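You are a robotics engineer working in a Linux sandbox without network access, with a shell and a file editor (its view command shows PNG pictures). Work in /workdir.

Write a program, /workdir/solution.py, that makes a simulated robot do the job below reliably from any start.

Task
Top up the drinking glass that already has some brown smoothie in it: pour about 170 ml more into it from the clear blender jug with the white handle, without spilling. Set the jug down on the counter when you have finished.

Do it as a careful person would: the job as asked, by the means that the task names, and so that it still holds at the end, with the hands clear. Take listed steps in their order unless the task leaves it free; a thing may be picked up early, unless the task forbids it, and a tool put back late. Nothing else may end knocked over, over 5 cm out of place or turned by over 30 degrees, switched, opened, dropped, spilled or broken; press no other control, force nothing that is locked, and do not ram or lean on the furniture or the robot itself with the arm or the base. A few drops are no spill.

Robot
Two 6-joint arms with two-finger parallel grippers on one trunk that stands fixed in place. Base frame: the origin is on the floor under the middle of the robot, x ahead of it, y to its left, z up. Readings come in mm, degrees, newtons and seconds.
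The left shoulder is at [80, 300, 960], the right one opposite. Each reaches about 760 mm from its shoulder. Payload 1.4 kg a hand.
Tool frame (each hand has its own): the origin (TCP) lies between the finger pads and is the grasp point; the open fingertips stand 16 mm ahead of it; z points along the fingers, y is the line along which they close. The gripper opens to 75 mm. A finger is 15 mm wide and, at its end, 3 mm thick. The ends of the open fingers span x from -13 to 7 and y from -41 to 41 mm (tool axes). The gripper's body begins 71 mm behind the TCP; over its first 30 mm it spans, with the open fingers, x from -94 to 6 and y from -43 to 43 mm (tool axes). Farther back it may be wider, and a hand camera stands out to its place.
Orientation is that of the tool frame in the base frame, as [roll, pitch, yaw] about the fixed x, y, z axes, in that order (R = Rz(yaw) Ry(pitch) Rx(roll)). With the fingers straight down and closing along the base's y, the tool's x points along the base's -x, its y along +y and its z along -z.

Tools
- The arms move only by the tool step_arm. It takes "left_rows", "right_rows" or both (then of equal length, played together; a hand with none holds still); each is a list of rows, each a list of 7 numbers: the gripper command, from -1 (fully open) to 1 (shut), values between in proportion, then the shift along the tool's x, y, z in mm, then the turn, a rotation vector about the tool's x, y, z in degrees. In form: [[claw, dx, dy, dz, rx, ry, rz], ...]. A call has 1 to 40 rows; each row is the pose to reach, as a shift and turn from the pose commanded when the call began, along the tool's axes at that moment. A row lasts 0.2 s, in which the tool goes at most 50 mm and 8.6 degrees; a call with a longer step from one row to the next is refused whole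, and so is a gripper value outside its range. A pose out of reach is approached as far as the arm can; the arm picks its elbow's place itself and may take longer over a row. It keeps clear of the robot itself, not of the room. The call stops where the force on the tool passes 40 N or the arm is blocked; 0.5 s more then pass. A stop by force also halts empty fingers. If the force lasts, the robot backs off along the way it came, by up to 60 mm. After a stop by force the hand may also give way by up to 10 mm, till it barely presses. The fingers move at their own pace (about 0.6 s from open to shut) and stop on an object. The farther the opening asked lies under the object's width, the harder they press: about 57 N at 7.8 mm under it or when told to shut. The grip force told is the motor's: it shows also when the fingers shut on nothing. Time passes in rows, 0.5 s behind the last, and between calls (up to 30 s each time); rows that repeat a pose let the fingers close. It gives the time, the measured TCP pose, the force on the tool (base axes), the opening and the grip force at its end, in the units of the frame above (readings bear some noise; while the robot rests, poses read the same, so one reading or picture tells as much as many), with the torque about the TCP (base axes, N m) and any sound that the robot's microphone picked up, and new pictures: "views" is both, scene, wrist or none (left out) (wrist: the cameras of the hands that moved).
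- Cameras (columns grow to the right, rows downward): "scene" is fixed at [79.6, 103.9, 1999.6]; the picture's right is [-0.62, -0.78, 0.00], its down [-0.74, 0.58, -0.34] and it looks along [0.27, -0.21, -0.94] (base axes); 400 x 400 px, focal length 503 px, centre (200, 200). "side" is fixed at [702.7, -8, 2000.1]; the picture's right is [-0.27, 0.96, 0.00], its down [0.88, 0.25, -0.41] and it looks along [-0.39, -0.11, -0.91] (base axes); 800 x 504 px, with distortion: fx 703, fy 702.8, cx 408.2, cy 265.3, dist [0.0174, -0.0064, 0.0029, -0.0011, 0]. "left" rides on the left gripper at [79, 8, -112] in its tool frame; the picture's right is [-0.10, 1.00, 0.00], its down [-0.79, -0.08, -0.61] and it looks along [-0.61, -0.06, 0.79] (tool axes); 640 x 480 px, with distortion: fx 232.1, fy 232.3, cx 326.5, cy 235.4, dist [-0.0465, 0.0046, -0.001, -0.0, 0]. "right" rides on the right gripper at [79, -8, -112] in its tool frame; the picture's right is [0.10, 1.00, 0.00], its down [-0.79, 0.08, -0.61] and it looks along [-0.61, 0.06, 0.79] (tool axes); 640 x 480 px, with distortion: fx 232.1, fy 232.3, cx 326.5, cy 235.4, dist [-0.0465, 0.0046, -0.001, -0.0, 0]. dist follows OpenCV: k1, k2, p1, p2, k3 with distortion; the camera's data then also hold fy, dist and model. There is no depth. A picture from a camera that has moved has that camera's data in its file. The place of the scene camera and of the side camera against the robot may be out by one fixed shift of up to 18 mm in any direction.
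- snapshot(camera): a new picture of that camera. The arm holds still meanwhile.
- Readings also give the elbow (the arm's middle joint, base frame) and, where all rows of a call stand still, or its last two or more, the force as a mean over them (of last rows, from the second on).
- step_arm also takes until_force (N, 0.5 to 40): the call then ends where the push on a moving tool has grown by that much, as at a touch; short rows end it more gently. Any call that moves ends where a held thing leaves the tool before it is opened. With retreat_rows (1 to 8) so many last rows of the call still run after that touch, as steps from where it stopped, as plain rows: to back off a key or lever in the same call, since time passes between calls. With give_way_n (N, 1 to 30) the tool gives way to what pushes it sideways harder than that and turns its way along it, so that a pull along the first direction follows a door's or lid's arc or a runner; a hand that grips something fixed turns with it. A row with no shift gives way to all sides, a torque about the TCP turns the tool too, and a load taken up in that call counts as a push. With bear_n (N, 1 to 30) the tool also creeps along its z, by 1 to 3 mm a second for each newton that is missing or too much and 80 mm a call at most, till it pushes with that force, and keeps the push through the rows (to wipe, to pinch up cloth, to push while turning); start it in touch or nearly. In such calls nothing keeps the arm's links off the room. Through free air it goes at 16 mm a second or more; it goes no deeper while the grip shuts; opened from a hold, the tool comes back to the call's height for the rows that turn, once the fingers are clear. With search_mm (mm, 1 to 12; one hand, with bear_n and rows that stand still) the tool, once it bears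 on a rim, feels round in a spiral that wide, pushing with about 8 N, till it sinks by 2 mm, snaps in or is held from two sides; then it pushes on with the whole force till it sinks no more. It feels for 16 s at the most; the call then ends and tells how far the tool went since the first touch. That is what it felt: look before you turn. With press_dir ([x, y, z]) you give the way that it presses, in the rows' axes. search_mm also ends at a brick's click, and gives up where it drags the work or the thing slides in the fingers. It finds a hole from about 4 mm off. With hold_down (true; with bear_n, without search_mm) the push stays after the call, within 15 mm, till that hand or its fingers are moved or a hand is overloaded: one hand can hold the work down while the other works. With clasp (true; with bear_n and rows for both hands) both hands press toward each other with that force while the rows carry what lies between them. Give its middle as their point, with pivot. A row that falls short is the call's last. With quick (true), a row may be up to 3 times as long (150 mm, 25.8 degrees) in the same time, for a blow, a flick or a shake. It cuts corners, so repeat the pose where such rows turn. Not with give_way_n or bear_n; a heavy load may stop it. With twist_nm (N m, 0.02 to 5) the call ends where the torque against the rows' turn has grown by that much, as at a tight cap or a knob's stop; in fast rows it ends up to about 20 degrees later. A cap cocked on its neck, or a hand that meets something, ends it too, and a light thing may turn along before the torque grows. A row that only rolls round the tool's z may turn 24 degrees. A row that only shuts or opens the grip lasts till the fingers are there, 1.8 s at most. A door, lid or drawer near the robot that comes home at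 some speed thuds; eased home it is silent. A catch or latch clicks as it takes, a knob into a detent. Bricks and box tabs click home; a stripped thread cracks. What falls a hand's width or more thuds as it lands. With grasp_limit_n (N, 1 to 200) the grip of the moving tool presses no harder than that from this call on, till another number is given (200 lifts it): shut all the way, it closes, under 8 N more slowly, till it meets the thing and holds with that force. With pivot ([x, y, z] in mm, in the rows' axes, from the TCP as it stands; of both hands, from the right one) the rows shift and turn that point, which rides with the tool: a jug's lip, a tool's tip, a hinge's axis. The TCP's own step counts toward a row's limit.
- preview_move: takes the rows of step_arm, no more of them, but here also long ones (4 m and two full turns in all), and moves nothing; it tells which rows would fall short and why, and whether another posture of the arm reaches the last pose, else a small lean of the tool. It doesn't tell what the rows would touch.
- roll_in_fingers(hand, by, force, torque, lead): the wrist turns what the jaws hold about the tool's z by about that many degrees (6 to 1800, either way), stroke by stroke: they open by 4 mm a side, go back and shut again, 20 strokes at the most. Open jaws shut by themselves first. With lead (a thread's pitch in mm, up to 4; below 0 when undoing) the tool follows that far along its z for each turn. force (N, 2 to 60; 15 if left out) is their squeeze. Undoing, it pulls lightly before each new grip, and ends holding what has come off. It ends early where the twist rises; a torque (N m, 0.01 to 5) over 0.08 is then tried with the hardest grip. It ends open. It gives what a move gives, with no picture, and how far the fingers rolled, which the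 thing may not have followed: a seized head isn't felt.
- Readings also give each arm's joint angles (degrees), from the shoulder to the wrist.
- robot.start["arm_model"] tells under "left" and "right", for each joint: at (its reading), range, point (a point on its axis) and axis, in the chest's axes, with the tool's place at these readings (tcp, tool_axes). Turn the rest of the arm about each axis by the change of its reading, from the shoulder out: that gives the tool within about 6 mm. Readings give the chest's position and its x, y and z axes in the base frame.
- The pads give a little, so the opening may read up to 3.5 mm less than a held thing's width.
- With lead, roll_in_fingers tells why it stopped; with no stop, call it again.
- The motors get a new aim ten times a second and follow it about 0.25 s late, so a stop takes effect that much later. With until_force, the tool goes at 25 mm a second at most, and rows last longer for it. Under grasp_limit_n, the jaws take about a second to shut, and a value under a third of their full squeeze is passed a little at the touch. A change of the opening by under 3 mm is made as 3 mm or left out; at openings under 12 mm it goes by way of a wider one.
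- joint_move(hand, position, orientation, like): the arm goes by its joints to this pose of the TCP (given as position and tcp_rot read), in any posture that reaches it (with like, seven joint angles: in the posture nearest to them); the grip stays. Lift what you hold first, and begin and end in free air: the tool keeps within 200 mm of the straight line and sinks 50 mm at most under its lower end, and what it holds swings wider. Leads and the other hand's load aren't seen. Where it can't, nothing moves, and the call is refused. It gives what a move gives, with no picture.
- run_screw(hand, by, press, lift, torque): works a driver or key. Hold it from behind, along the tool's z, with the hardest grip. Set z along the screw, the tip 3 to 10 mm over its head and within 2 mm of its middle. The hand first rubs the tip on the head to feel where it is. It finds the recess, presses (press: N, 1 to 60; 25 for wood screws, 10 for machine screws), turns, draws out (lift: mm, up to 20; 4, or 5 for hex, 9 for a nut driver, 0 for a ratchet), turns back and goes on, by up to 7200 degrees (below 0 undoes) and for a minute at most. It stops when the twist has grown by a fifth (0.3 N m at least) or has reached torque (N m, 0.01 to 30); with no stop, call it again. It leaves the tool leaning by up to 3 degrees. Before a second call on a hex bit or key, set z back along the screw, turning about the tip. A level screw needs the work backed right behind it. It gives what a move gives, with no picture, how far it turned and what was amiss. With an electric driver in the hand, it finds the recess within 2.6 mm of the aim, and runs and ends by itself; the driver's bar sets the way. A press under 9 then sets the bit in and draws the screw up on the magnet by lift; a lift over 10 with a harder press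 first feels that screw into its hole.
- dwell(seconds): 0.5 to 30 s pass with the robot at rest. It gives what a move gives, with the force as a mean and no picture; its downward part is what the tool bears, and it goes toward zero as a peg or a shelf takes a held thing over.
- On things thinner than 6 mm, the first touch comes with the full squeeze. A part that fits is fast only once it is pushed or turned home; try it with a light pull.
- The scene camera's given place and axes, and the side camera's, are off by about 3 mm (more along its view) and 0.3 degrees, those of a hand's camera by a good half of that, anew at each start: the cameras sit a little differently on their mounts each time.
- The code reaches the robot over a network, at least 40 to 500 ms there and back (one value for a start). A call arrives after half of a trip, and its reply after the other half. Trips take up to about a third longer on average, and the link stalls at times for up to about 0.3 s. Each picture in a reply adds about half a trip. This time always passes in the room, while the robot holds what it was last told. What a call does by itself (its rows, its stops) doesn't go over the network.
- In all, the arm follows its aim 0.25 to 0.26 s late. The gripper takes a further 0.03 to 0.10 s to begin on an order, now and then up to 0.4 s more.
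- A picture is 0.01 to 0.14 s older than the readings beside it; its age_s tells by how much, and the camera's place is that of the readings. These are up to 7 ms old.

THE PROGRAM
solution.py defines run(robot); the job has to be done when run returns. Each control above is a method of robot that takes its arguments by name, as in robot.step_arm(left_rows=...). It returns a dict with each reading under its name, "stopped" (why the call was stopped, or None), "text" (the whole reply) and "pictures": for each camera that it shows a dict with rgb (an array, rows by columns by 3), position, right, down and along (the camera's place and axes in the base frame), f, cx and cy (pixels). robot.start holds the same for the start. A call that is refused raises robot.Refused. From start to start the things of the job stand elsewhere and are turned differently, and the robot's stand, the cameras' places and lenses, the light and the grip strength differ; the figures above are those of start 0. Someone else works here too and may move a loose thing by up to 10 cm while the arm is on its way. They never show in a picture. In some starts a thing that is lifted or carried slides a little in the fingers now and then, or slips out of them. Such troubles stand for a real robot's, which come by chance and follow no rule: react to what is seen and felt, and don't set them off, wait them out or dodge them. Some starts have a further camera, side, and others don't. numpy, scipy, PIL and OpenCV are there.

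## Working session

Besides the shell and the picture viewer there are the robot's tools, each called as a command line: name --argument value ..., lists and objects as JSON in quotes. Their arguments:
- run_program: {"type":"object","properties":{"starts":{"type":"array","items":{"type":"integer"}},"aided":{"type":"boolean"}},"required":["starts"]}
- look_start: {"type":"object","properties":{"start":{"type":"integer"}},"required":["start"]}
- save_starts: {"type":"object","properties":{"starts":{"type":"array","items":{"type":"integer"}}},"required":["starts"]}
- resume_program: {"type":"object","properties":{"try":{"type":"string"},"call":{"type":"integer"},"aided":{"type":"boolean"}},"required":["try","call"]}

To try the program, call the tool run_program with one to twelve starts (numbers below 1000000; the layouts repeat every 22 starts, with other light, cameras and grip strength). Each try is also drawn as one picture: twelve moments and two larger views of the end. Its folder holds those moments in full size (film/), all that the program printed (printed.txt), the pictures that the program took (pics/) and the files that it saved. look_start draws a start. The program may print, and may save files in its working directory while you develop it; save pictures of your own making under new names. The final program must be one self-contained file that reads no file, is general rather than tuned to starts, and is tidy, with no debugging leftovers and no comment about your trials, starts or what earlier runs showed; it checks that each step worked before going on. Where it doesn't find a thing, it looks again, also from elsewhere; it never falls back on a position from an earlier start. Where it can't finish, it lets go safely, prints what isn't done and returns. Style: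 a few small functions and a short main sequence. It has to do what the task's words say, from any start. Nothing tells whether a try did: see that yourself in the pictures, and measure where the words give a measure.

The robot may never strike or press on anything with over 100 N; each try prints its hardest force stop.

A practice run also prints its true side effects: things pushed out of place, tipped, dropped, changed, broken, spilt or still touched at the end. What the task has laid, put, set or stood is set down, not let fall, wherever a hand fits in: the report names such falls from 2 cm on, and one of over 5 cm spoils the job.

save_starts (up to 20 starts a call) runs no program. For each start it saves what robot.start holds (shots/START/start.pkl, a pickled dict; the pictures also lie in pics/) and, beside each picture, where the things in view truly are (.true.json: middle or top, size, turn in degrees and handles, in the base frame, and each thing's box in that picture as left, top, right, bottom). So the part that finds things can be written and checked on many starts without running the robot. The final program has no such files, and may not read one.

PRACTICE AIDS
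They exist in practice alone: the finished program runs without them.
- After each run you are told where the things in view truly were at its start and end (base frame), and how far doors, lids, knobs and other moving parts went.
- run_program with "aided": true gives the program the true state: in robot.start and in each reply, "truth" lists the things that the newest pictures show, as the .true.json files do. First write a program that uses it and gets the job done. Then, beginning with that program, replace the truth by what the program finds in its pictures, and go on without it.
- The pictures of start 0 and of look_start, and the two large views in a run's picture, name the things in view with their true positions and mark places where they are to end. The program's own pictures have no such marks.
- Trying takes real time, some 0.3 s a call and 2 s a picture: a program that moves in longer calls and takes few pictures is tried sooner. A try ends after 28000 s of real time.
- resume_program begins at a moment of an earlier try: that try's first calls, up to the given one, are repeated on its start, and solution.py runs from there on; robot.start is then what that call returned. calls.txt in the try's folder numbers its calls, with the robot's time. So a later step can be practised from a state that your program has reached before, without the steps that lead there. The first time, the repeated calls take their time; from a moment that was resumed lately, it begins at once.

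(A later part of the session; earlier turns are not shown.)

```bash
cd /workdir && sed -n 1,420p solution.py
```

```text
"""Top up the glass of smoothie from the blender jug, and set the jug down again.

The jug and the glass are found by laying their outlines on the pictures' edges. One hand takes the jug's handle,
having first slid the jug round where the handle cannot be poured from as it stands. It tilts the jug over the glass
while the other hand's camera measures the level. Units are mm, degrees, newtons and millilitres.
"""
from collections import namedtuple
from contextlib import suppress
from itertools import product, takewhile

import cv2
import numpy as np
from scipy.interpolate import CubicSpline
from scipy.ndimage import maximum_filter1d
from scipy.optimize import least_squares
from scipy.spatial.transform import Rotation

EX, EY, EZ = np.eye(3)
AMOUNT = 170.0
RANDOM = np.random.default_rng(0)

# The arms: joint ranges, N m a radian, degrees lost to friction, and the TCP from the wrist.
FORWARD = np.array([[0, 0, 1.0], [0, 1, 0], [-1, 0, 0]])
SIDE = {"left": 1, "right": -1}
LOW = np.array([-148, -88, 16, -88, 2, -118.0])
HIGH = np.array([173, 118, 175, 88, 178, 118.0])
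STIFFNESS = np.array([80, 80, 80, 10, 10, 10.0])
FRICTION = np.array([0.18, 0.55, 0.5, 0.3, 0.3, 0.2])
WRIST = np.array([166.3, 0, -44])
AJAR, SHUT = -0.25, 1

# The counter's height, and a grid on it for matching its pattern.
COUNTER, CELL = 940.0, 1.5
MAP = np.dstack([*np.mgrid[300:1050:CELL, -600:600:CELL], np.full((500, 800), COUNTER)])

# The vessels in their own axes: z up from the foot, x toward the spout. A shape is floor height, radius and slope
# of the smoothie's outline; the room that it fills is narrower by INSET.
JUG_SHAPE, JUG_WALL, JUG_HEIGHT = (45.3, 49.3, 0.064), (0, 49.4, 0.064), 245.0
GLASS_SHAPE, GLASS_RADIUS, GLASS_HEIGHT, INSET = (7.3, 30.0, 0.09), 42.0, 114.0, 0.55
LIP = np.array([75, 0, JUG_HEIGHT])
GRIP_POINT, GRIP_LEAN = np.array([-115.0, 0, 177]), 4
HANDLE_KNOTS = np.array([(-67, 230), (-82, 232), (-96.5, 228), (-107, 216), (-113.4, 200), (-115.2, 180),
                         (-113, 160.5), (-108.2, 141), (-101.7, 123), (-92, 107), (-79, 95), (-60, 85)])

# The hand, the jug, and the trunk's mast with its head as balls (x, y, z, radius), for keeping them clear.
HAND_BALLS = np.array([[-3, 32, 4, 14], [-3, -32, 4, 14], [-22, 28, -32, 28], [-22, -28, -32, 28],
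                       [-18, 22, -85, 32], [-18, -22, -85, 32], [-70, 22, -85, 32], [-70, -22, -85, 32],
                       [-44, 0, -125, 42], [-44, 0, -170, 58], [85, 0, -118, 22], [40, 0, -118, 14]], float)
JUG_BALLS = np.array([[0, 0, 40, 62], [0, 0, 110, 64], [0, 0, 195, 80], [-90, 0, 200, 38], [-85, 0, 125, 38]], float)
MAST_BALLS = np.array([[-40, 0, z, 42] for z in range(960, 1460, 50)] + [[20, 0, 1500, 75]], float)

# Grips on the handle as (dip, skew), with their extra cost; how high the jug is carried; how far a hand stands off.
GRIPS = {(3, 0): 0, (-4, 0): 0.1, (10, 0): 0.3, (20, 0): 0.3, (30, 0): 0.3, (10, 25): 0.1, (3, 25): 0.3, (10, 50): 0.2,
         (25, 50): 0.3, (10, -10): 0.5, (25, -10): 0.6, (15, 85): 0.3, (-12, 0): 0.4, (-12, -10): 0.7}
LIFT, APPROACH = 20.0, 78.0

Things = namedtuple("Things", "jug level glass depth edge")
Step = namedtuple("Step", "cost arm grip yaw lookout place", defaults=[None] * 5)


class GiveUp(Exception):
    """The job cannot go on."""


class Retry(Exception):
    """A step did not work; look again and plan anew."""


# Poses --------------------------------------------------------------------------------------------

def turn(axis, degrees):
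    return cv2.Rodrigues(np.asarray(axis, float) * np.radians(degrees))[0]


def rotvec(R):
    return Rotation.from_matrix(R).as_rotvec(degrees=True)


def norm(v):
    return np.linalg.norm(v, axis=-1)


def unit(v):
    return v / norm(v)[..., None]


def bearing(v):
    return np.degrees(np.arctan2(v[1], v[0]))


def heading(degrees):
    return np.array([np.cos(np.radians(degrees)), np.sin(np.radians(degrees)), 0])


def aim(yaw, pitch):
    """Tool axes with the fingers pointing along yaw, dipped by pitch."""
    return turn(EZ, yaw) @ turn(EY, pitch) @ FORWARD


def compose(a, b):
    """Pose b, given in the axes of pose a, in the axes that a is given in. A pose is (place, axes)."""
    return a[0] + a[1] @ b[0], a[1] @ b[1]


def undo(a):
    return -a[1].T @ a[0], a[1].T


def about(point, R):
    """The pose that turns things about a point."""
    return point - R @ point, R


def tilt_of(pose):
    return np.degrees(np.arccos(np.clip(pose[1][2, 2], -1, 1)))


def raised(pose, by):
    return pose[0] + by * EZ, pose[1]


def upright(x, y, yaw, lift=0.0):
    return np.array([x, y, COUNTER + lift]), turn(EZ, yaw)


def stance(pose):
    """Place on the counter and yaw."""
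    return np.r_[pose[0][:2], bearing(pose[1][:, 0])]


def strides(a, b, step=40):
    """How many moves of about this length lead from pose a to pose b."""
    return int(max(norm(b[0] - a[0]), 3 * norm(rotvec(b[1] @ a[1].T))) / step) + 1


def between(a, b, count):
    """Poses along the straight way from pose a (left out) to pose b."""
    spin = rotvec(b[1] @ a[1].T)
    return [(a[0] + (b[0] - a[0]) * t, turn(spin, t) @ a[1]) for t in np.arange(1, count + 1) / count]




# An arm's joints ----------------------------------------------------------------------------------

def forward(side, q):
    """Tool place, tool axes, and shoulder, elbow and the two wrist points."""
    R = turn(EZ, -side * q[0])
    points = [np.array([60, 300.0 * side, 960]) + 20 * R[:, 0]]
    for angle, link in ((q[1], [0, 0, 264]), (q[2] - 90, [245, 0, 60]), (q[3], [74, 0, 0])):
        R = R @ turn(EY, angle)
        points.append(points[-1] + R @ link)
    R = R @ turn(EZ, side * (q[4] - 90)) @ turn(EX, -side * q[5])
    return points[-1] + R @ WRIST, R @ FORWARD, np.array(points)


def inverse(side, p, R):
    """Joint angles for a tool pose; the elbow comes out straight where it is too far."""
    R = R @ FORWARD.T
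    w = p - R @ WRIST - [60, 300.0 * side, 960]
    swing = np.arctan2(w[1], w[0])
    M = turn(EZ, -np.degrees(swing)) @ R
    pitch = np.arctan2(-M[2, 0], M[0, 0])
    r, z = np.hypot(w[0], w[1]) - 20 - 74 * np.cos(pitch), w[2] + 74 * np.sin(pitch)
    d, fore = np.hypot(r, z), np.hypot(245, 60)
    q2 = np.arctan2(r, z) - np.arccos(np.clip((264**2 + d**2 - fore**2) / (528 * d), -1, 1))
    q3 = np.arccos(np.clip((d**2 - 264**2 - fore**2) / (528 * fore), -1, 1)) + np.arctan2(60, 245)
    q5 = np.pi / 2 + side * np.arcsin(np.clip(M[1, 0], -1, 1))
    q6 = side * np.arctan2(M[1, 2], M[1, 1])
    return np.degrees([-side * swing, q2, q3, pitch - q2 - q3 + np.pi / 2, q5, q6])


def jacobian(side, q, point):
    """Motion of a point on the tool (mm) and turn of the tool for one radian at each joint."""
    _, R, points = forward(side, q)
    base = turn(EZ, -side * q[0])
    up = base @ turn(EY, q[1] + q[2] + q[3] - 90) @ EZ
    axes = np.array([-side * EZ, base[:, 1], base[:, 1], base[:, 1], side * up, -side * R[:, 2]])
    origins = np.vstack([[60, 300.0 * side, 960], points, points[3]])
    return np.hstack([np.cross(axes, point - origins), axes]).T


def sag(side, q, centre):
    """Degrees that each joint gives for one newton of load at this point of the tool."""
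    p, R, _ = forward(side, q)
    return -np.degrees(jacobian(side, q, p + R @ centre)[2] / 1000 / STIFFNESS)


def slack(q):
    """Degrees left to the nearest joint limit."""
    return min((q - LOW).min(), (HIGH - q).min())


# Pictures, and where their cameras are ------------------------------------------------------------

def snap(robot, camera):
    return robot.snapshot(camera=camera)["pictures"][camera]


def project(pic, points):
    d = np.asarray(points) - pic["position"]
    z = np.maximum(d @ pic["along"], 0.2 * norm(d))
    x, y = d @ pic["right"] / z, d @ pic["down"] / z
    k1, k2, p1, p2, k3 = pic.get("dist", np.zeros(5))
    r = x * x + y * y
    x, y = x * k + 2 * p1 * x * y + p2 * (r + 2 * x * x), y * k + p1 * (r + 2 * y * y) + 2 * p2 * x * y
    return np.stack([pic["cx"] + pic["f"] * x, pic["cy"] + pic.get("fy", pic["f"]) * y], -1)


def sample(image, uv):
    flat = uv.astype(np.float32).reshape(-1, uv.shape[-2], 2)
    out = cv2.remap(image, flat, None, cv2.INTER_LINEAR, borderMode=cv2.BORDER_REPLICATE)
    return out.reshape(uv.shape[:-1] + image.shape[2:])


def in_view(pic, uv):
    """Pixels that lie in the picture and are not hidden by the robot."""
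    u, v = uv[..., 0], uv[..., 1]
    height, width = pic["rgb"].shape[:2]
    ok = (u > 2) & (u < width - 3) & (v > 2) & (v < height - 3)
    return ok & (sample(pic["hidden"], uv) == 0) if "hidden" in pic else ok


def gripper_mask(pic, p, R, gap):
    """What a hand covers of its own camera's picture."""
    mask = np.zeros(pic["rgb"].shape[:2], np.uint8)
    mask[296:, 140:510] = 255
    finger = np.array([(8, -1, 17), (-13, -1, 17), (8, 4, 17), (8, -1, -71), (8, 24, -62), (-60, -1, -40)])
    for sign in (1, -1):
        corners = p + (finger + [0, gap / 2, 0]) * [1, sign, 1] @ R.T
        cv2.fillConvexPoly(mask, cv2.convexHull(project(pic, corners).astype(np.int32)), 255)
    return cv2.dilate(mask, np.ones((7, 7), np.uint8))


def hide(pic, body):
    """The picture with what these balls cover marked as hidden."""
    mask = np.zeros(pic["rgb"].shape[:2], np.uint8) + pic.get("hidden", 0)
    for *centre, size in body:
        depth = (centre - pic["position"]) @ pic["along"]
        if depth > 0.3 * norm(centre - pic["position"]):
            cv2.circle(mask, project(pic, centre).astype(int).tolist(), int(size * pic["f"] / depth), 255, -1)
    return dict(pic, hidden=mask)


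def displaced(pic, error):
    """The picture with its camera shifted and turned by this error."""
    R = turn(error[3:], 1)
    eye, (p, tool) = pic["position"] + error[:3], pic["tool"]
    axes = {k: R @ pic[k] for k in ("right", "down", "along")}
    return dict(pic, position=eye, tool=(eye + R @ (p - pic["position"]), R @ tool), **axes)


def blur(image, sigma):
    return cv2.GaussianBlur(image, (0, 0), sigma)


def grain(pic):
    """The counter's pattern as seen from above, and where the picture shows it well."""
    uv, reach = project(pic, MAP), norm(MAP - pic["position"])
    ok = in_view(pic, uv) & (reach**2 < 7 * pic["f"] * (pic["position"][2] - COUNTER))
    flat = sample(np.log(cv2.cvtColor(pic["rgb"], cv2.COLOR_RGB2GRAY) + np.float32(10)), uv)
    return blur(flat, 1.3 if "tool" in pic else 0.7) - blur(flat, 4), ok


def speckles(pic):
    """The same at an even strength."""
    flat, ok = grain(pic)
    return flat / np.sqrt(blur(flat * flat, 6) + 1e-4) * ok, ok


def counter_edge(pic):
    """How far ahead of the robot the counter's pattern begins."""
    flat, ok = grain(pic)
    strength = np.ma.median(np.ma.array(abs(np.gradient(flat, axis=1)), mask=~ok)[:260, 200:600], 1).filled(0)
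    return MAP[np.cumsum(strength - 0.5 * np.median(strength[150:])).argmin(), 0, 0]


def match_speckles(reference, pic, search, half=14):
    """Places on the counter as the picture has them, and as the reference has them."""
    flat, ok = speckles(pic)
    ok = cv2.erode((ok & reference[1]).astype(np.uint8), np.ones((2 * half - 3,) * 2, np.uint8))
    pairs = []
    for i, j in (np.argwhere(ok[half:-half:half, half:-half:half]) + 1) * half:
        i0, j0 = max(0, i - half - search), max(0, j - half - search)
        area = reference[0][i0:i + half + search + 1, j0:j + half + search + 1]
        c = cv2.matchTemplate(area, flat[i - half:i + half + 1, j - half:j + half + 1], cv2.TM_CCOEFF_NORMED)
        a, b = np.unravel_index(c.argmax(), c.shape)
        if c[a, b] > 0.4 and 0 < a < c.shape[0] - 1 and 0 < b < c.shape[1] - 1:
            pairs.append((i, j, i0 + half + a + peak(*c[a - 1:a + 2, b]), j0 + half + b + peak(*c[a, b - 1:b + 2])))
    pairs = np.reshape(pairs, (-1, 2, 2)) * CELL + MAP[0, 0, :2]
    return pairs[:, 0], pairs[:, 1]


def peak(left, middle, right):
    return 0.5 * (left - right) / (left - 2 * middle + right - 1e-9)


def register(reference, pic, error):
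    """How far a hand's camera truly lies from its reading, by the counter's pattern; None if unseen."""
    for search in (40, 10, 4):
        guess = displaced(pic, error)
        seen, true = match_speckles(reference, guess, search)
        if len(seen) < 12:
            return None
        _, good = cv2.findHomography(seen, true, cv2.RANSAC, 4 if search > 20 else 2.5, maxIters=4000)
        if good is None:
            return None
        good = good.ravel() > 0
        rays = (np.c_[seen, np.full(len(seen), COUNTER)] - guess["position"])[good] @ turn(error[3:], 1)

        def misfit(e, start=error):
            r, eye = rays @ turn(e[3:], 1).T, pic["position"] + e[:3]
            hits = (eye + r * (COUNTER - eye[2]) / r[:, 2:])[:, :2]
            return np.r_[(hits - true[good]).ravel(), (e - start) / [15, 15, 15, 5, 5, 5]]

        error = least_squares(misfit, error, loss="soft_l1").x
    return error if good.sum() >= 30 and norm(error[:3]) < 50 and norm(error[3:]) < 15 else None




# Moving an arm ------------------------------------------------------------------------------------

class Arm:
    """One arm. Poses are true ones, in the scene camera's frame; joint angles are readings."""

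    SPREAD = np.array([0.6, 0.5, 0.6, 2, 1.5, 2.5, 2, 2, 2, 12, 9, 4])

    def __init__(self, robot, name, reference):
        self.robot, self.name, self.side, self.reference, self.other = robot, name, SIDE[name], reference, None
        self.read(robot.start)
        self.goal, self.weight, self.centre, self.trim = self.q.copy(), 0.0, np.zeros(3), np.zeros(6)
        self.model, self.records = np.zeros(12), []
        self.place(robot.start["pictures"][name])

    def read(self, reply):
        self.q = np.delete(reply[self.name + "_joint angles"], 2)
        self.gap, self.force = reply[self.name + "_finger_gap"], reply[self.name + "_grasp_force"]
        self.time = reply["t"]

    def pose(self, q=None):
        """The model holds the errors of the six joints, of the tool's place and of the shoulder's."""
        p, R, _ = forward(self.side, (self.q if q is None else q) + self.model[:6])
        return p + R @ self.model[6:9] + self.model[9:], R

    def joints(self, p, R):
        return inverse(self.side, p - R @ self.model[6:9] - self.model[9:], R) - self.model[:6]

    def go(self, goal, weight=None, splits=2):
        """Go to these joint angles, aiming past them by what load and friction take away; if refused, in halves."""
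        self.goal, self.weight = goal, self.weight if weight is None else weight
        drag = FRICTION * (1 + self.weight / 18) * np.clip((goal - self.q) / 0.3, -1, 1)
        command = np.clip(goal + drag - self.weight * sag(self.side, goal, self.centre) + self.trim, LOW + 1, HIGH - 1)
        p, R, _ = forward(self.side, command)
        angles = Rotation.from_matrix(R).as_euler("xyz", degrees=True)
        try:
            reply = self.robot.joint_move(hand=self.name, position=p.tolist(), orientation=angles.tolist(),
                                          like=np.insert(command, 2, 0).tolist())
            self.read(reply)
        except self.robot.Refused as refusal:
            if splits:
                self.go((self.q + goal) / 2, splits=splits - 1)
                return self.go(goal, splits=splits - 1)
            reply = {"stopped": str(refusal)}
        if reply["stopped"]:
            self.goal = self.q.copy()
            raise Retry(f"the {self.name} arm did not get there: {reply['stopped']}")

    def line(self, p, R, step=40):
        """Go straight to this pose."""
        here = self.pose(self.goal)
        for pose in between(here, (p, R), strides(here, (p, R), step)):
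            self.go(self.joints(*pose))

    def settle(self):
        """Trim away some of the error that the last move left."""
        self.trim = self.trim + 0.3 * (self.goal - self.q)
        self.go(self.goal)

    def rest(self):
        self.read(self.robot.dwell(seconds=0.5))

    def grip(self, claw):
        """Work the fingers; shutting, till they press."""
        for _ in range(3):
            self.read(self.robot.step_arm(**{self.name + "_rows": [[claw, 0, 0, 0, 0, 0, 0]] * 5}))
            if claw != SHUT or self.force > 25:
                return

    def empty(self):
        """Whether the fingers have shut on nothing."""
        return self.gap < 8

    def look(self, anew=True):
        return self.place(snap(self.robot, self.name), anew)

    def place(self, pic, anew=True):
        """The picture with its camera where it truly is: by the model, or anew by the counter's pattern."""
        p, R, _ = forward(self.side, self.q)
        pic = dict(pic, tool=(p, R), hidden=gripper_mask(pic, p, R, self.gap))
        J = jacobian(self.side, self.q, pic["position"])
        effect = np.block([[np.radians(J[:3]), R, np.eye(3)], [J[3:], np.zeros((3, 6))]])
        for nod in (0, 3, -3, 6, -6) if anew else ():
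            error = register(self.reference, pic, effect @ self.model + np.r_[0, 0, 0, nod * pic["right"]])
            if error is not None:
                self.learn(effect, error)
                return dict(displaced(pic, error), placed=True)
        return dict(displaced(pic, effect @ self.model), placed=False)

    def learn(self, effect, error):
        """Fit the model to all the errors seen in the camera's place."""
        def misfit(model):
            return np.r_[np.ravel([(e @ model - seen) / np.repeat([1.5, 0.3], 3) for e, seen in self.records]),
                         model / self.SPREAD]

        self.records.append((effect, error))
        self.model = least_squares(misfit, self.model, loss="soft_l1").x
```

```bash
cd /workdir && sed -n 420,860p solution.py
```

```text
def placed(pose, body):
    return np.c_[pose[0] + body[:, :3] @ pose[1].T, body[:, 3]]


def balls(arm, q):
    """The arm as balls: x, y, z, radius."""
    _, elbow, wrist, _ = forward(arm.side, q)[2]
    return np.vstack([placed(arm.pose(q), HAND_BALLS), np.c_[np.linspace(elbow, wrist, 5), [50, 42, 42, 42, 50]]])


def glass_post(glass):
    """The glass as an upright post: x, y, radius, top."""
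    return [(*glass[:2], GLASS_RADIUS + 2, COUNTER + GLASS_HEIGHT)]


def all_posts(things):
    """The jug's body, its handle and the glass as posts."""
    place, spout, top = things.jug[:2], heading(things.jug[2])[:2], COUNTER + JUG_HEIGHT
    return [(*(place + 5 * spout), 71, top), (*(place - 95 * spout), 35, top)] + glass_post(things.glass)


def post_room(body, posts):
    x, y, z, r = body.T
    return min(((np.hypot(np.maximum(np.hypot(x - px, y - py) - size, 0), np.maximum(z - top, 0)) - r).min()
                for px, py, size, top in posts), default=np.inf)


def ball_room(body, other):
    return (norm(body[:, None, :3] - other[:, :3]) - body[:, 3:] - other[:, 3]).min()


def clearance(arm, q, posts, other):
    """The room between the arm and each of: low things on the counter, upright things, other balls, the robot."""
    body, upper = balls(arm, q), np.c_[np.linspace(*forward(arm.side, q)[2][:2], 6), np.full(6, 45)]
    x, _, z, r = body.T
    low = (np.hypot(np.maximum(320 - x, 0), np.maximum(z - COUNTER - 45, 0)) - r).min()
    own = min(ball_room(body[:len(HAND_BALLS)], upper), ball_room(body, MAST_BALLS))
    return np.array([low, post_room(body, posts), ball_room(body, other) - 10, own])


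def route(arm, target, posts, other):
    """Corners of a free way through joint space; only near its ends may it be as tight as they are."""
    start = arm.goal
    ends = [(end, clearance(arm, end, posts, other) - 3) for end in (start, target)]

    def need(q):
        return np.min([np.minimum(25, room + max(0, abs(q - end).max() - 40) / 2) for end, room in ends], 0)

    def free(a, b):
        steps = np.linspace(a, b, int(abs(b - a).max() / 3) + 2)[1:]
        return all((clearance(arm, q, posts, other) > need(q)).all() for q in steps)

    if free(start, target):
        return [target]
    for attempt in range(600):
        shares = (0.5,) if attempt < 150 else (0.15, 0.85)
        away = np.array([0, -20, -15, 0, 0, 0]) + RANDOM.normal(0, [10, 15, 15, 15, 15, 5]) * min(2, 0.5 + attempt / 60)
        corners = [np.clip(start + (target - start) * s + away, LOW + 5, HIGH - 5) for s in shares] + [target]
        if all(free(a, b) for a, b in zip([start] + corners, corners)):
            return corners
    raise Retry(f"no free way for the {arm.name} arm")


def travel(arm, target, posts, load=()):
    """Move an empty hand round the things, the other arm and what that holds."""
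    if abs(target - arm.goal).max() > 0.1:
        arm.trim = np.zeros(6)
        for corner in route(arm, target, posts, np.vstack([balls(arm.other, arm.other.q), *load])):
            for q in np.linspace(arm.goal, corner, int(abs(corner - arm.goal).max() / 35) + 2)[1:]:
                arm.go(q)


def rest_pose(arm, view=0):
    """Drawn back from the counter, looking over it in one of several ways."""
    x, y, z, yaw, pitch = ((250, 285, 1150, -10, 36), (270, 240, 1200, -5, 39), (255, 350, 1130, -20, 34))[view % 3]
    return inverse(arm.side, np.array([x, y * arm.side, z]), aim(yaw * arm.side, pitch))


# Finding the jug and the glass --------------------------------------------------------------------

HANDLE_CURVE = CubicSpline(np.arange(12), np.insert(HANDLE_KNOTS, 1, 0, axis=1))
HANDLE, HANDLE_WAY = HANDLE_CURVE(np.arange(0.5, 10.6, 0.5)), unit(HANDLE_CURVE(np.arange(0.5, 10.6, 0.5), 1))


def radius(shape, z):
    return shape[1] + shape[2] * (z - shape[0])


def volume(shape, level):
    """Millilitres in an upright vessel."""
    a, b = shape[1] - INSET, radius(shape, level) - INSET
    return np.pi * (level - shape[0]) * (a * a + a * b + b * b) / 3000


def wall(shape, angles, z):
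    r = radius(shape, z)
    return np.stack(np.broadcast_arrays(r * np.cos(angles), r * np.sin(angles), z), -1)


def arc(shape, angles, height):
    """Points along a vessel's wall at height(angle), and their way there."""
    here, ahead = (wall(shape, a, height(a)) for a in (angles, angles + 0.01))
    return np.c_[here, unit(ahead - here)]


def sides(shape, angles, z):
    """Points on a vessel's wall, and the way up the wall."""
    here = wall(shape, angles, z)
    return np.c_[here, wall(shape, angles, z + 1) - here]


def column_outline(eye, up, level, shape=JUG_SHAPE):
    """Outline of the smoothie in a vessel's own axes: sides, floor, and the surface's near and far edge."""
    def surface(angles):
        lean = up[0] * np.cos(angles) + up[1] * np.sin(angles)
        return np.maximum((level - lean * radius(shape, 0)) / (up[2] + shape[2] * lean), shape[0])

    facing, fan = np.arctan2(eye[1], eye[0]), np.linspace(-0.8, 0.8, 9)
    half = np.arccos(min(radius(shape, level) / np.hypot(*eye[:2]), 0.7))
    angles = facing + np.repeat([half, -half], 6)
    z = shape[0] + (surface(angles) - shape[0]) * np.tile(np.linspace(0.08, 0.92, 6), 2)
    return np.vstack([sides(shape, angles, z),
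                      arc(shape, facing + fan * half, lambda _: shape[0]),
                      arc(shape, facing + fan * half, surface),
                      arc(shape, facing + np.pi + fan * (np.pi - half), surface)])


def handle_outline(eye, *_):
    """Both edges of the handle. Like every outline: rows of a point and the line's way there."""
    out = unit(np.cross(HANDLE_WAY, HANDLE - eye))
    out = out * np.hypot(7 * norm(out[:, ::2]), 10 * out[:, 1])[:, None]
    return np.vstack([np.c_[HANDLE + out, HANDLE_WAY], np.c_[HANDLE - out, HANDLE_WAY]])


def jug_outline(eye, up, level):
    """The jug's handle and its smoothie."""
    return np.vstack([handle_outline(eye), column_outline(eye, up, level)])


def whole_jug_outline(eye, up, level):
    """The same with the clear wall's sides, rim and foot."""
    facing, half = np.arctan2(eye[1], eye[0]), np.arccos(min(60 / np.hypot(*eye[:2]), 0.7))
    return np.vstack([jug_outline(eye, up, level),
                      sides(JUG_WALL, facing + np.repeat([half, -half], 8), np.tile(np.linspace(10, 225, 8), 2)),
                      arc(JUG_WALL, np.linspace(0.6, 2 * np.pi - 0.6, 12), lambda _: JUG_HEIGHT),
                      arc(JUG_WALL, facing + np.linspace(-0.8, 0.8, 5) * half, lambda _: 0)])


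def glass_outline(eye, up, level):
    """The glass's smoothie and its rim."""
    angles = np.arange(14) * np.pi / 7 + np.arctan2(eye[1], eye[0])
    rim = arc((0, GLASS_RADIUS, 0), angles, lambda _: GLASS_HEIGHT)
    return np.vstack([column_outline(eye, up, level, GLASS_SHAPE), rim])


def colours(pic):
    """Brightness and redness, on a log scale."""
    if "colours" not in pic:
        image = blur(np.log(pic["rgb"] + np.float32(8)), 0.7)
        pic["colours"] = np.dstack([image.mean(2), 1.5 * (image[..., 0] - image[..., 2])])
    return pic["colours"]


def draw(pic, outline, pose, level):
    """Pixels of an outline, and its way there."""
    p, R = pose
    lines = outline((pic["position"] - p) @ R, R[2], level)
    uv = project(pic, p + lines[:, :3] @ R.T)
    return uv, project(pic, p + (lines[:, :3] + lines[:, 3:]) @ R.T) - uv


def edges(pic, uv, way, reach):
    """Edge strength across an outline, at steps of half a pixel out to reach pixels; and the way across."""
    across, steps = unit(way)[:, ::-1] * [1, -1], np.arange(-2 * reach - 2, 2 * reach + 3) / 2
    along = np.linspace(-4.5, 4.5, 7)[:, None, None] * way[:, None, None]
    spots = uv[:, None, None] + along + steps[:, None] * across[:, None, None]
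    band = sample(colours(pic), spots).mean(1)
    strength = np.tanh(norm(band[:, 4:] - band[:, :-4]) / 0.15)
    seen = in_view(pic, spots[:, 3, 2:-2])
    usual = (strength * seen).sum(1, keepdims=True) / (seen.sum(1, keepdims=True) + 1e-6)
    return (strength - usual) * seen, across


def fit(pics, outline, pose, level, spread, pivot=np.zeros(3), reach=40):
    """Lay an outline on the pictures' edges. Spread: likely change of place, turn about pivot, and level."""
    def state(x):
        p, R = about(pivot, turn(x[3:6], 1))
        return compose(pose, (p + x[:3], R)), level + x[6]

    random, x, spread = np.random.default_rng(0), np.zeros(7), np.array(spread) + 1e-4
    for scale in (1, 0.4, 0.15):
        tables, slopes = [], []
        for pic in pics:
            uv, way = draw(pic, outline, *state(x))
            table, across = edges(pic, uv, way, reach)
            moved = np.array([draw(pic, outline, *state(x + d))[0] for d in 0.1 * np.eye(7)])
            tables.append(table)
            slopes.append(20 * ((moved - uv) * across).sum(2))
        table, slope = np.vstack(tables), np.hstack(slopes)
        step, cover = np.zeros(7), np.diag(spread * scale) ** 2
        for soft in (6 * scale, 4 * scale, 3 * scale, 2 * scale, 1 * scale, 0.1):
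            tries = random.multivariate_normal(step, cover, 800)
            spots = np.dstack(np.broadcast_arrays(tries @ slope + 2 * reach, np.arange(len(table))))
            scores = sample(cv2.GaussianBlur(table, (25, 1), soft), spots).sum(1)
            best = tries[np.argsort((((x + tries) / spread) ** 2).sum(1) / 4 - scores)[:30]]
            step, cover = best.mean(0), 1.5 * np.cov(best.T) + 0.03 * cover
        x = x + step
    return (*state(x), scores.max() / max(20, table.any(1).sum()))


def brownness(pic):
    """How much darker and redder than the counter each pixel is, from 0 to 1."""
    near = MAP[100:330:5, 150:650:5]
    uv = project(pic, near)
    good = in_view(pic, uv) & (norm(near - pic["position"]) < 3.2 * (pic["position"][2] - COUNTER))
    light, red = np.moveaxis(colours(pic) - np.median(sample(blur(colours(pic), 2), uv)[good], 0), -1, 0)
    return np.clip(red / 0.3, 0, 1) * np.clip((-light - 0.1) / 0.4, 0, 1)


def column_map(pics, shape, level):
    """For places on the counter, how well a brown column there fits all the pictures."""
    places, total, count = MAP[50:350:4, 100:700:4], 0, 0.3
    r, middle = radius(shape, level), places + EZ * (shape[0] + level) / 2
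    for pic in pics:
        brown = blur(brownness(pic), 1)
        view = unit(middle - pic["position"])
        right = unit(np.cross(view, EZ))
        up = np.cross(right, view)
        up = up * ((level - shape[0]) / 2 * up[..., 2:] + r * abs(view[..., 2:]))

        def mean(spots):
            return np.mean([sample(brown, project(pic, middle + a * r * right + b * up)) for a, b in spots], 0)

        inside = mean([(a, b) for a in (-0.75, -0.3, 0.3, 0.75) for b in (-0.5, 0, 0.5)])
        outside = mean([(1.35, 0), (-1.35, 0), (1.3, -0.6), (-1.3, -0.6), (0.5, -1.5), (-0.5, -1.5)])
        seen = in_view(pic, project(pic, middle))
        total, count = total + seen * np.log(0.15 + inside * (1 - outside) ** 2), count + seen
    return places, np.exp((total + 0.3 * np.log(0.15)) / count) * (count > 2)


def find_columns(pics, outline, shape, levels, taken=()):
    """Places where a brown column of about one of these heights may stand, the best first: pose, level, score."""
    fits = []
    for level in levels:
        places, scores = column_map(pics, shape, level)
        for place in taken:
            scores[norm(places - place) < 100] = 0
        for _ in range(7):
            place = places[np.unravel_index(scores.argmax(), scores.shape)]
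            scores[norm(places - place) < 40] = 0
            pose, height, score = fit(pics, outline, (place, np.eye(3)), level, [15, 15, 0, 0, 0, 0, 14])
            fits.append((pose, height, score - max(0, abs(height - np.mean(levels)) - 35) / 50))
    fits.sort(key=lambda found: -found[2])
    return [a for i, a in enumerate(fits) if all(norm(a[0][0] - b[0][0]) > 50 for b in fits[:i])]


def find_glass(pics, jug, last=np.inf):
    """Pose, level and score of the glass; it may be partly hidden where it was last seen, so it counts more there."""
    return best_fit((pose, level, score + 0.08 * (norm(pose[0] - last) < 15))
                    for pose, level, score in find_columns(pics, glass_outline, GLASS_SHAPE, (45, 80), [jug[0]]))


def jug_guesses(pics, place):
    """The few poses of a jug at this place in which its handle meets most edges."""
    poses = [(place, turn(EZ, yaw)) for yaw in range(0, 360, 3)]
    scores = sum(np.array([edges(pic, *draw(pic, handle_outline, pose, 0), 8)[0][:, 14:19].max(1).mean()
                           for pose in poses]) for pic in pics)
    peaks = scores * (scores == maximum_filter1d(scores, 9, mode="wrap"))
    return [poses[i] for i in np.argsort(-peaks)[:4]]


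def best_fit(fits):
    return max(fits, key=lambda found: found[2])


def find_things(pics, known):
    """The jug and the glass, or None where the pictures do not show both well. The last is the scene camera's."""
    jug, level, good = best_fit(fit(pics, whole_jug_outline, pose, level, [5, 5, 0, 0, 0, 4, 4])
                                for column, level, _ in find_columns(pics, column_outline, JUG_SHAPE, (72, 92))[:3]
                                for pose in jug_guesses(pics, column[0]))
    glass, depth, fair = find_glass(pics, jug, known.glass if known else np.inf)
    if good < 0.24 or fair < 0.3:
        return None
    return Things(stance(jug), level, glass[0], depth, counter_edge(pics[-1]))


# Choosing hand, grip and way to pour --------------------------------------------------------------

def grip_pose(side, pitch, skew):
    """The tool in the jug's axes, from one side, with one finger through the handle's loop."""
    R = turn(EY, GRIP_LEAN) @ aim(-(90 - skew) * side, pitch)
    return GRIP_POINT + 5 * R[:, 2], R


def drawn_back(pose, by):
    return pose[0] - by * pose[1][:, 2], pose[1]


def mass_centre(jug, grip):
    """The middle of the load in the tool's axes; it runs toward the lip as the jug tilts."""
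    return (np.array([0.2, 0, 0.3]) * tilt_of(jug) + 95 * EZ - grip[0]) @ grip[1]


def pour_pose(glass, yaw, tilt):
    """The jug with its lip over the glass, or beside it while it is still nearly upright."""
    R, (c, s, _) = turn(EZ, yaw) @ turn(EY, tilt), heading(tilt)
    lip = glass + EZ * max(GLASS_HEIGHT + 32 + max(0, 64 - tilt), LIFT + JUG_HEIGHT * c - 17 * s)
    return lip - heading(yaw) * (7 + 1.3 * max(0, 52 - tilt)) - R @ LIP, R


def margin(arm, grip, jugs, glass):
    """Room left to the joint limits (degrees) and to the glass (mm) while the arm holds the jug in these poses."""
    least = 40
    for jug in jugs:
        q = arm.joints(*compose(jug, grip))
        if min(least, slack(q)) <= 0:
            return 0
        strained = q - 10.5 * sag(arm.side, q, mass_centre(jug, grip))
        least = min(least, slack(q), slack(strained), post_room(balls(arm, q), glass_post(glass)) - 5)
    return least


def reach_margin(arm, grip, jug, glass):
    """The same for taking the standing jug, or letting go of it."""
    least = 40
    for back in (0, APPROACH / 2, APPROACH):
        q = arm.joints(*drawn_back(compose(upright(*jug), grip), back))
        if min(least, slack(q) - 3) <= 0:
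            return 0
        least = min(least, slack(q) - 3, post_room(balls(arm, q), glass_post(glass)) - 3)
    return least


def penalty(room):
    return 3 / room if room > 1 else np.inf


def lookouts(arm, glass):
    """Places round the glass that this hand's camera can take: cost, joint angles, eye, way of looking, balls."""
    for around, distance, askew in product(range(80, 300, 10), (250, 300, 360, 430), (0, 12, -12, 24, -24)):
        eye, yaw = glass + distance * heading(around) + 130 * EZ, around + 180 + askew
        R = aim(yaw, np.degrees(np.arctan2(130, distance - 35)) - 2 + abs(askew) / 12)
        q = arm.joints(eye - R @ [79, 8 * arm.side, -112], R)
        if slack(q) > 3 and ball_room(balls(arm, q), MAST_BALLS) > 30:
            yield distance / 600 + abs(askew) / 200 + 1 / slack(q), q, eye, heading(yaw), balls(arm, q)


def best_lookout(arm, grip, yaw, glass, places):
    """Cost and joint angles of the place that best shows the glass and the tilted jug, clear of the pouring arm."""
    jugs = [pour_pose(glass, yaw, tilt) for tilt in (0, 30, 60, 80)]
    bodies = [np.vstack([balls(arm, arm.joints(*compose(jug, grip))), placed(jug, JUG_BALLS)]) for jug in jugs]
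    best = (np.inf, None)
    for cost, q, eye, ahead, body in places:
        cost += (unit(glass - eye) @ heading(yaw)) ** 2
        ray = np.c_[np.linspace(eye, glass + 60 * EZ, 10), np.linspace(5, 35, 10)][:-2]
        if cost < best[0] and unit(jugs[2][0] - eye) @ ahead > 0.75 and ball_room(ray, np.vstack(bodies[2:])) > 0:
            best = min(best, (cost + penalty(ball_room(body, np.vstack(bodies)) - 20), q), key=lambda b: b[0])
    return best


def pour_steps(arm, grip, glass, places, failed):
    """Ways that the spout may point while this hand pours, the jug being on the robot's side of the glass."""
    steps = []
    for yaw in range(-60, 101, 10):
        cost = penalty(margin(arm, grip, [pour_pose(glass, yaw, tilt) for tilt in (80, 55, 30, 0)], glass) - 4)
        if cost < np.inf:
            view, lookout = best_lookout(arm, grip, yaw, glass, places)
            cost += max(0, abs(yaw) - 80) / 100 + 0.3 * sum(step.arm is arm and step.yaw == yaw for step in failed)
            steps.append(Step(cost + view, arm, grip, yaw, lookout))
    return sorted(steps, key=lambda step: step.cost)


def way_round(glass, a, b, count):
    """Poses from pose a (left out) to pose b, on a curve that passes the glass on the robot's side."""
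    ends = [(np.hypot(*(p - glass)[:2]), bearing(p - glass) % 360, p[2] - glass[2]) for p, _ in (a, b)]
    curve = np.linspace(*ends, count + 1)[1:]
    return [(glass + r * heading(angle) + z * EZ, R) for (r, angle, z), (_, R) in zip(curve, between(a, b, count))]


def carry_cost(step, jug, glass, edge):
    """Cost of carrying the jug to where the pour begins. Should it slip, there ought to be counter under it."""
    swing = abs(bearing(jug - glass) % 360 - (step.yaw + 180))
    way = [upright(*jug, LIFT + 10)] + way_round(glass, upright(*jug, LIFT), pour_pose(glass, step.yaw, 0), 8)
    if swing > 135 or min(post_room(placed(pose, JUG_BALLS), glass_post(glass)) for pose in way) < 18:
        return np.inf
    overhang = [max(0, edge + 50 - (p - 60 * R[:, 0])[0]) for p, R in way]
    risk = (np.mean(overhang) + overhang[-1]) / 40
    return penalty(margin(step.arm, step.grip, way, glass)) + (swing / 110) ** 2 + risk


def best_plan(holds, things, place):
    """The first step of the cheapest plan in which the jug may be slid to this place and turned there."""
    jugs = [np.r_[place, things.jug[2] + yaw] for yaw in range(0, 360, 6)] + [things.jug]
    best, slides, glass = [Step(np.inf)] * len(jugs), [], things.glass
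    for hold, pours in holds:
        *ring, now = [reach_margin(hold.arm, hold.grip, jug, glass) for jug in jugs]
        safe = np.r_[np.minimum(ring, (np.minimum(np.roll(ring, 1), np.roll(ring, -1)) + ring) / 2), now]
        for i in np.flatnonzero(safe > 1):
            cost = hold.cost + penalty(safe[i])
            for step in pours:
                if cost + step.cost < best[i].cost:
                    step = step._replace(cost=cost + step.cost + carry_cost(step, jugs[i], glass, things.edge))
                    best[i] = min(best[i], step, key=lambda s: s.cost)
            for way in (1, -1):
                for k in takewhile(lambda k: ring[k] > 0, (i + way * np.arange(30)) % len(ring)):
                    slides.append((i, k, hold._replace(cost=cost + penalty(ring[k]), yaw=jugs[k][2], place=place)))
    for i, k, step in slides * 3:
        if step.cost + best[k].cost < best[i].cost:
            best[i] = step._replace(cost=step.cost + best[k].cost)
    return best[-1]


def shifts(things):
    """Ways to slide the jug that leave it well on the counter, with room for its handle to pass the glass."""
    apart = things.jug[:2] - things.glass[:2]
    ahead, side = np.clip(things.edge + 75 - things.jug[0], -60, 60), np.copysign(1, apart[1])
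    if norm(apart) < 160:
        return list(product({0, ahead}, [210 * side - apart[1]]))
    return [by for by in product({0, ahead}, (0, -50 * side)) if not any(by) or norm(apart + by) > 200]


def next_step(arms, things, failed):
    """A hand and a grip to pour with, or to slide the jug with for a better grip; what has failed costs more."""
    holds, glass = [], things.glass
    for arm in arms:
        places = list(lookouts(arm.other, glass))
        for side, ((pitch, skew), extra) in product((1, -1), GRIPS.items()):
            grip = grip_pose(side, pitch, skew)
            pours = pour_steps(arm, grip, glass, places, failed) if skew == 0 and pitch < 15 else []
            extra += 0.2 * sum(step.arm is arm and np.allclose(step.grip[1], grip[1]) for step in failed)
            holds.append((Step(1 + extra, arm, grip), pours))
    plans = [(best_plan(holds, things, things.jug[:2] + by), norm(by) / 200) for by in shifts(things)]
    step, _ = min(plans, key=lambda plan: plan[0].cost + plan[1])
    if step.arm is None:
        raise Retry("no hand can take the jug's handle and pour from here")
    return step


def idle_pose(step, things):
    """A rest pose of the other hand that is out of the working hand's way."""
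```

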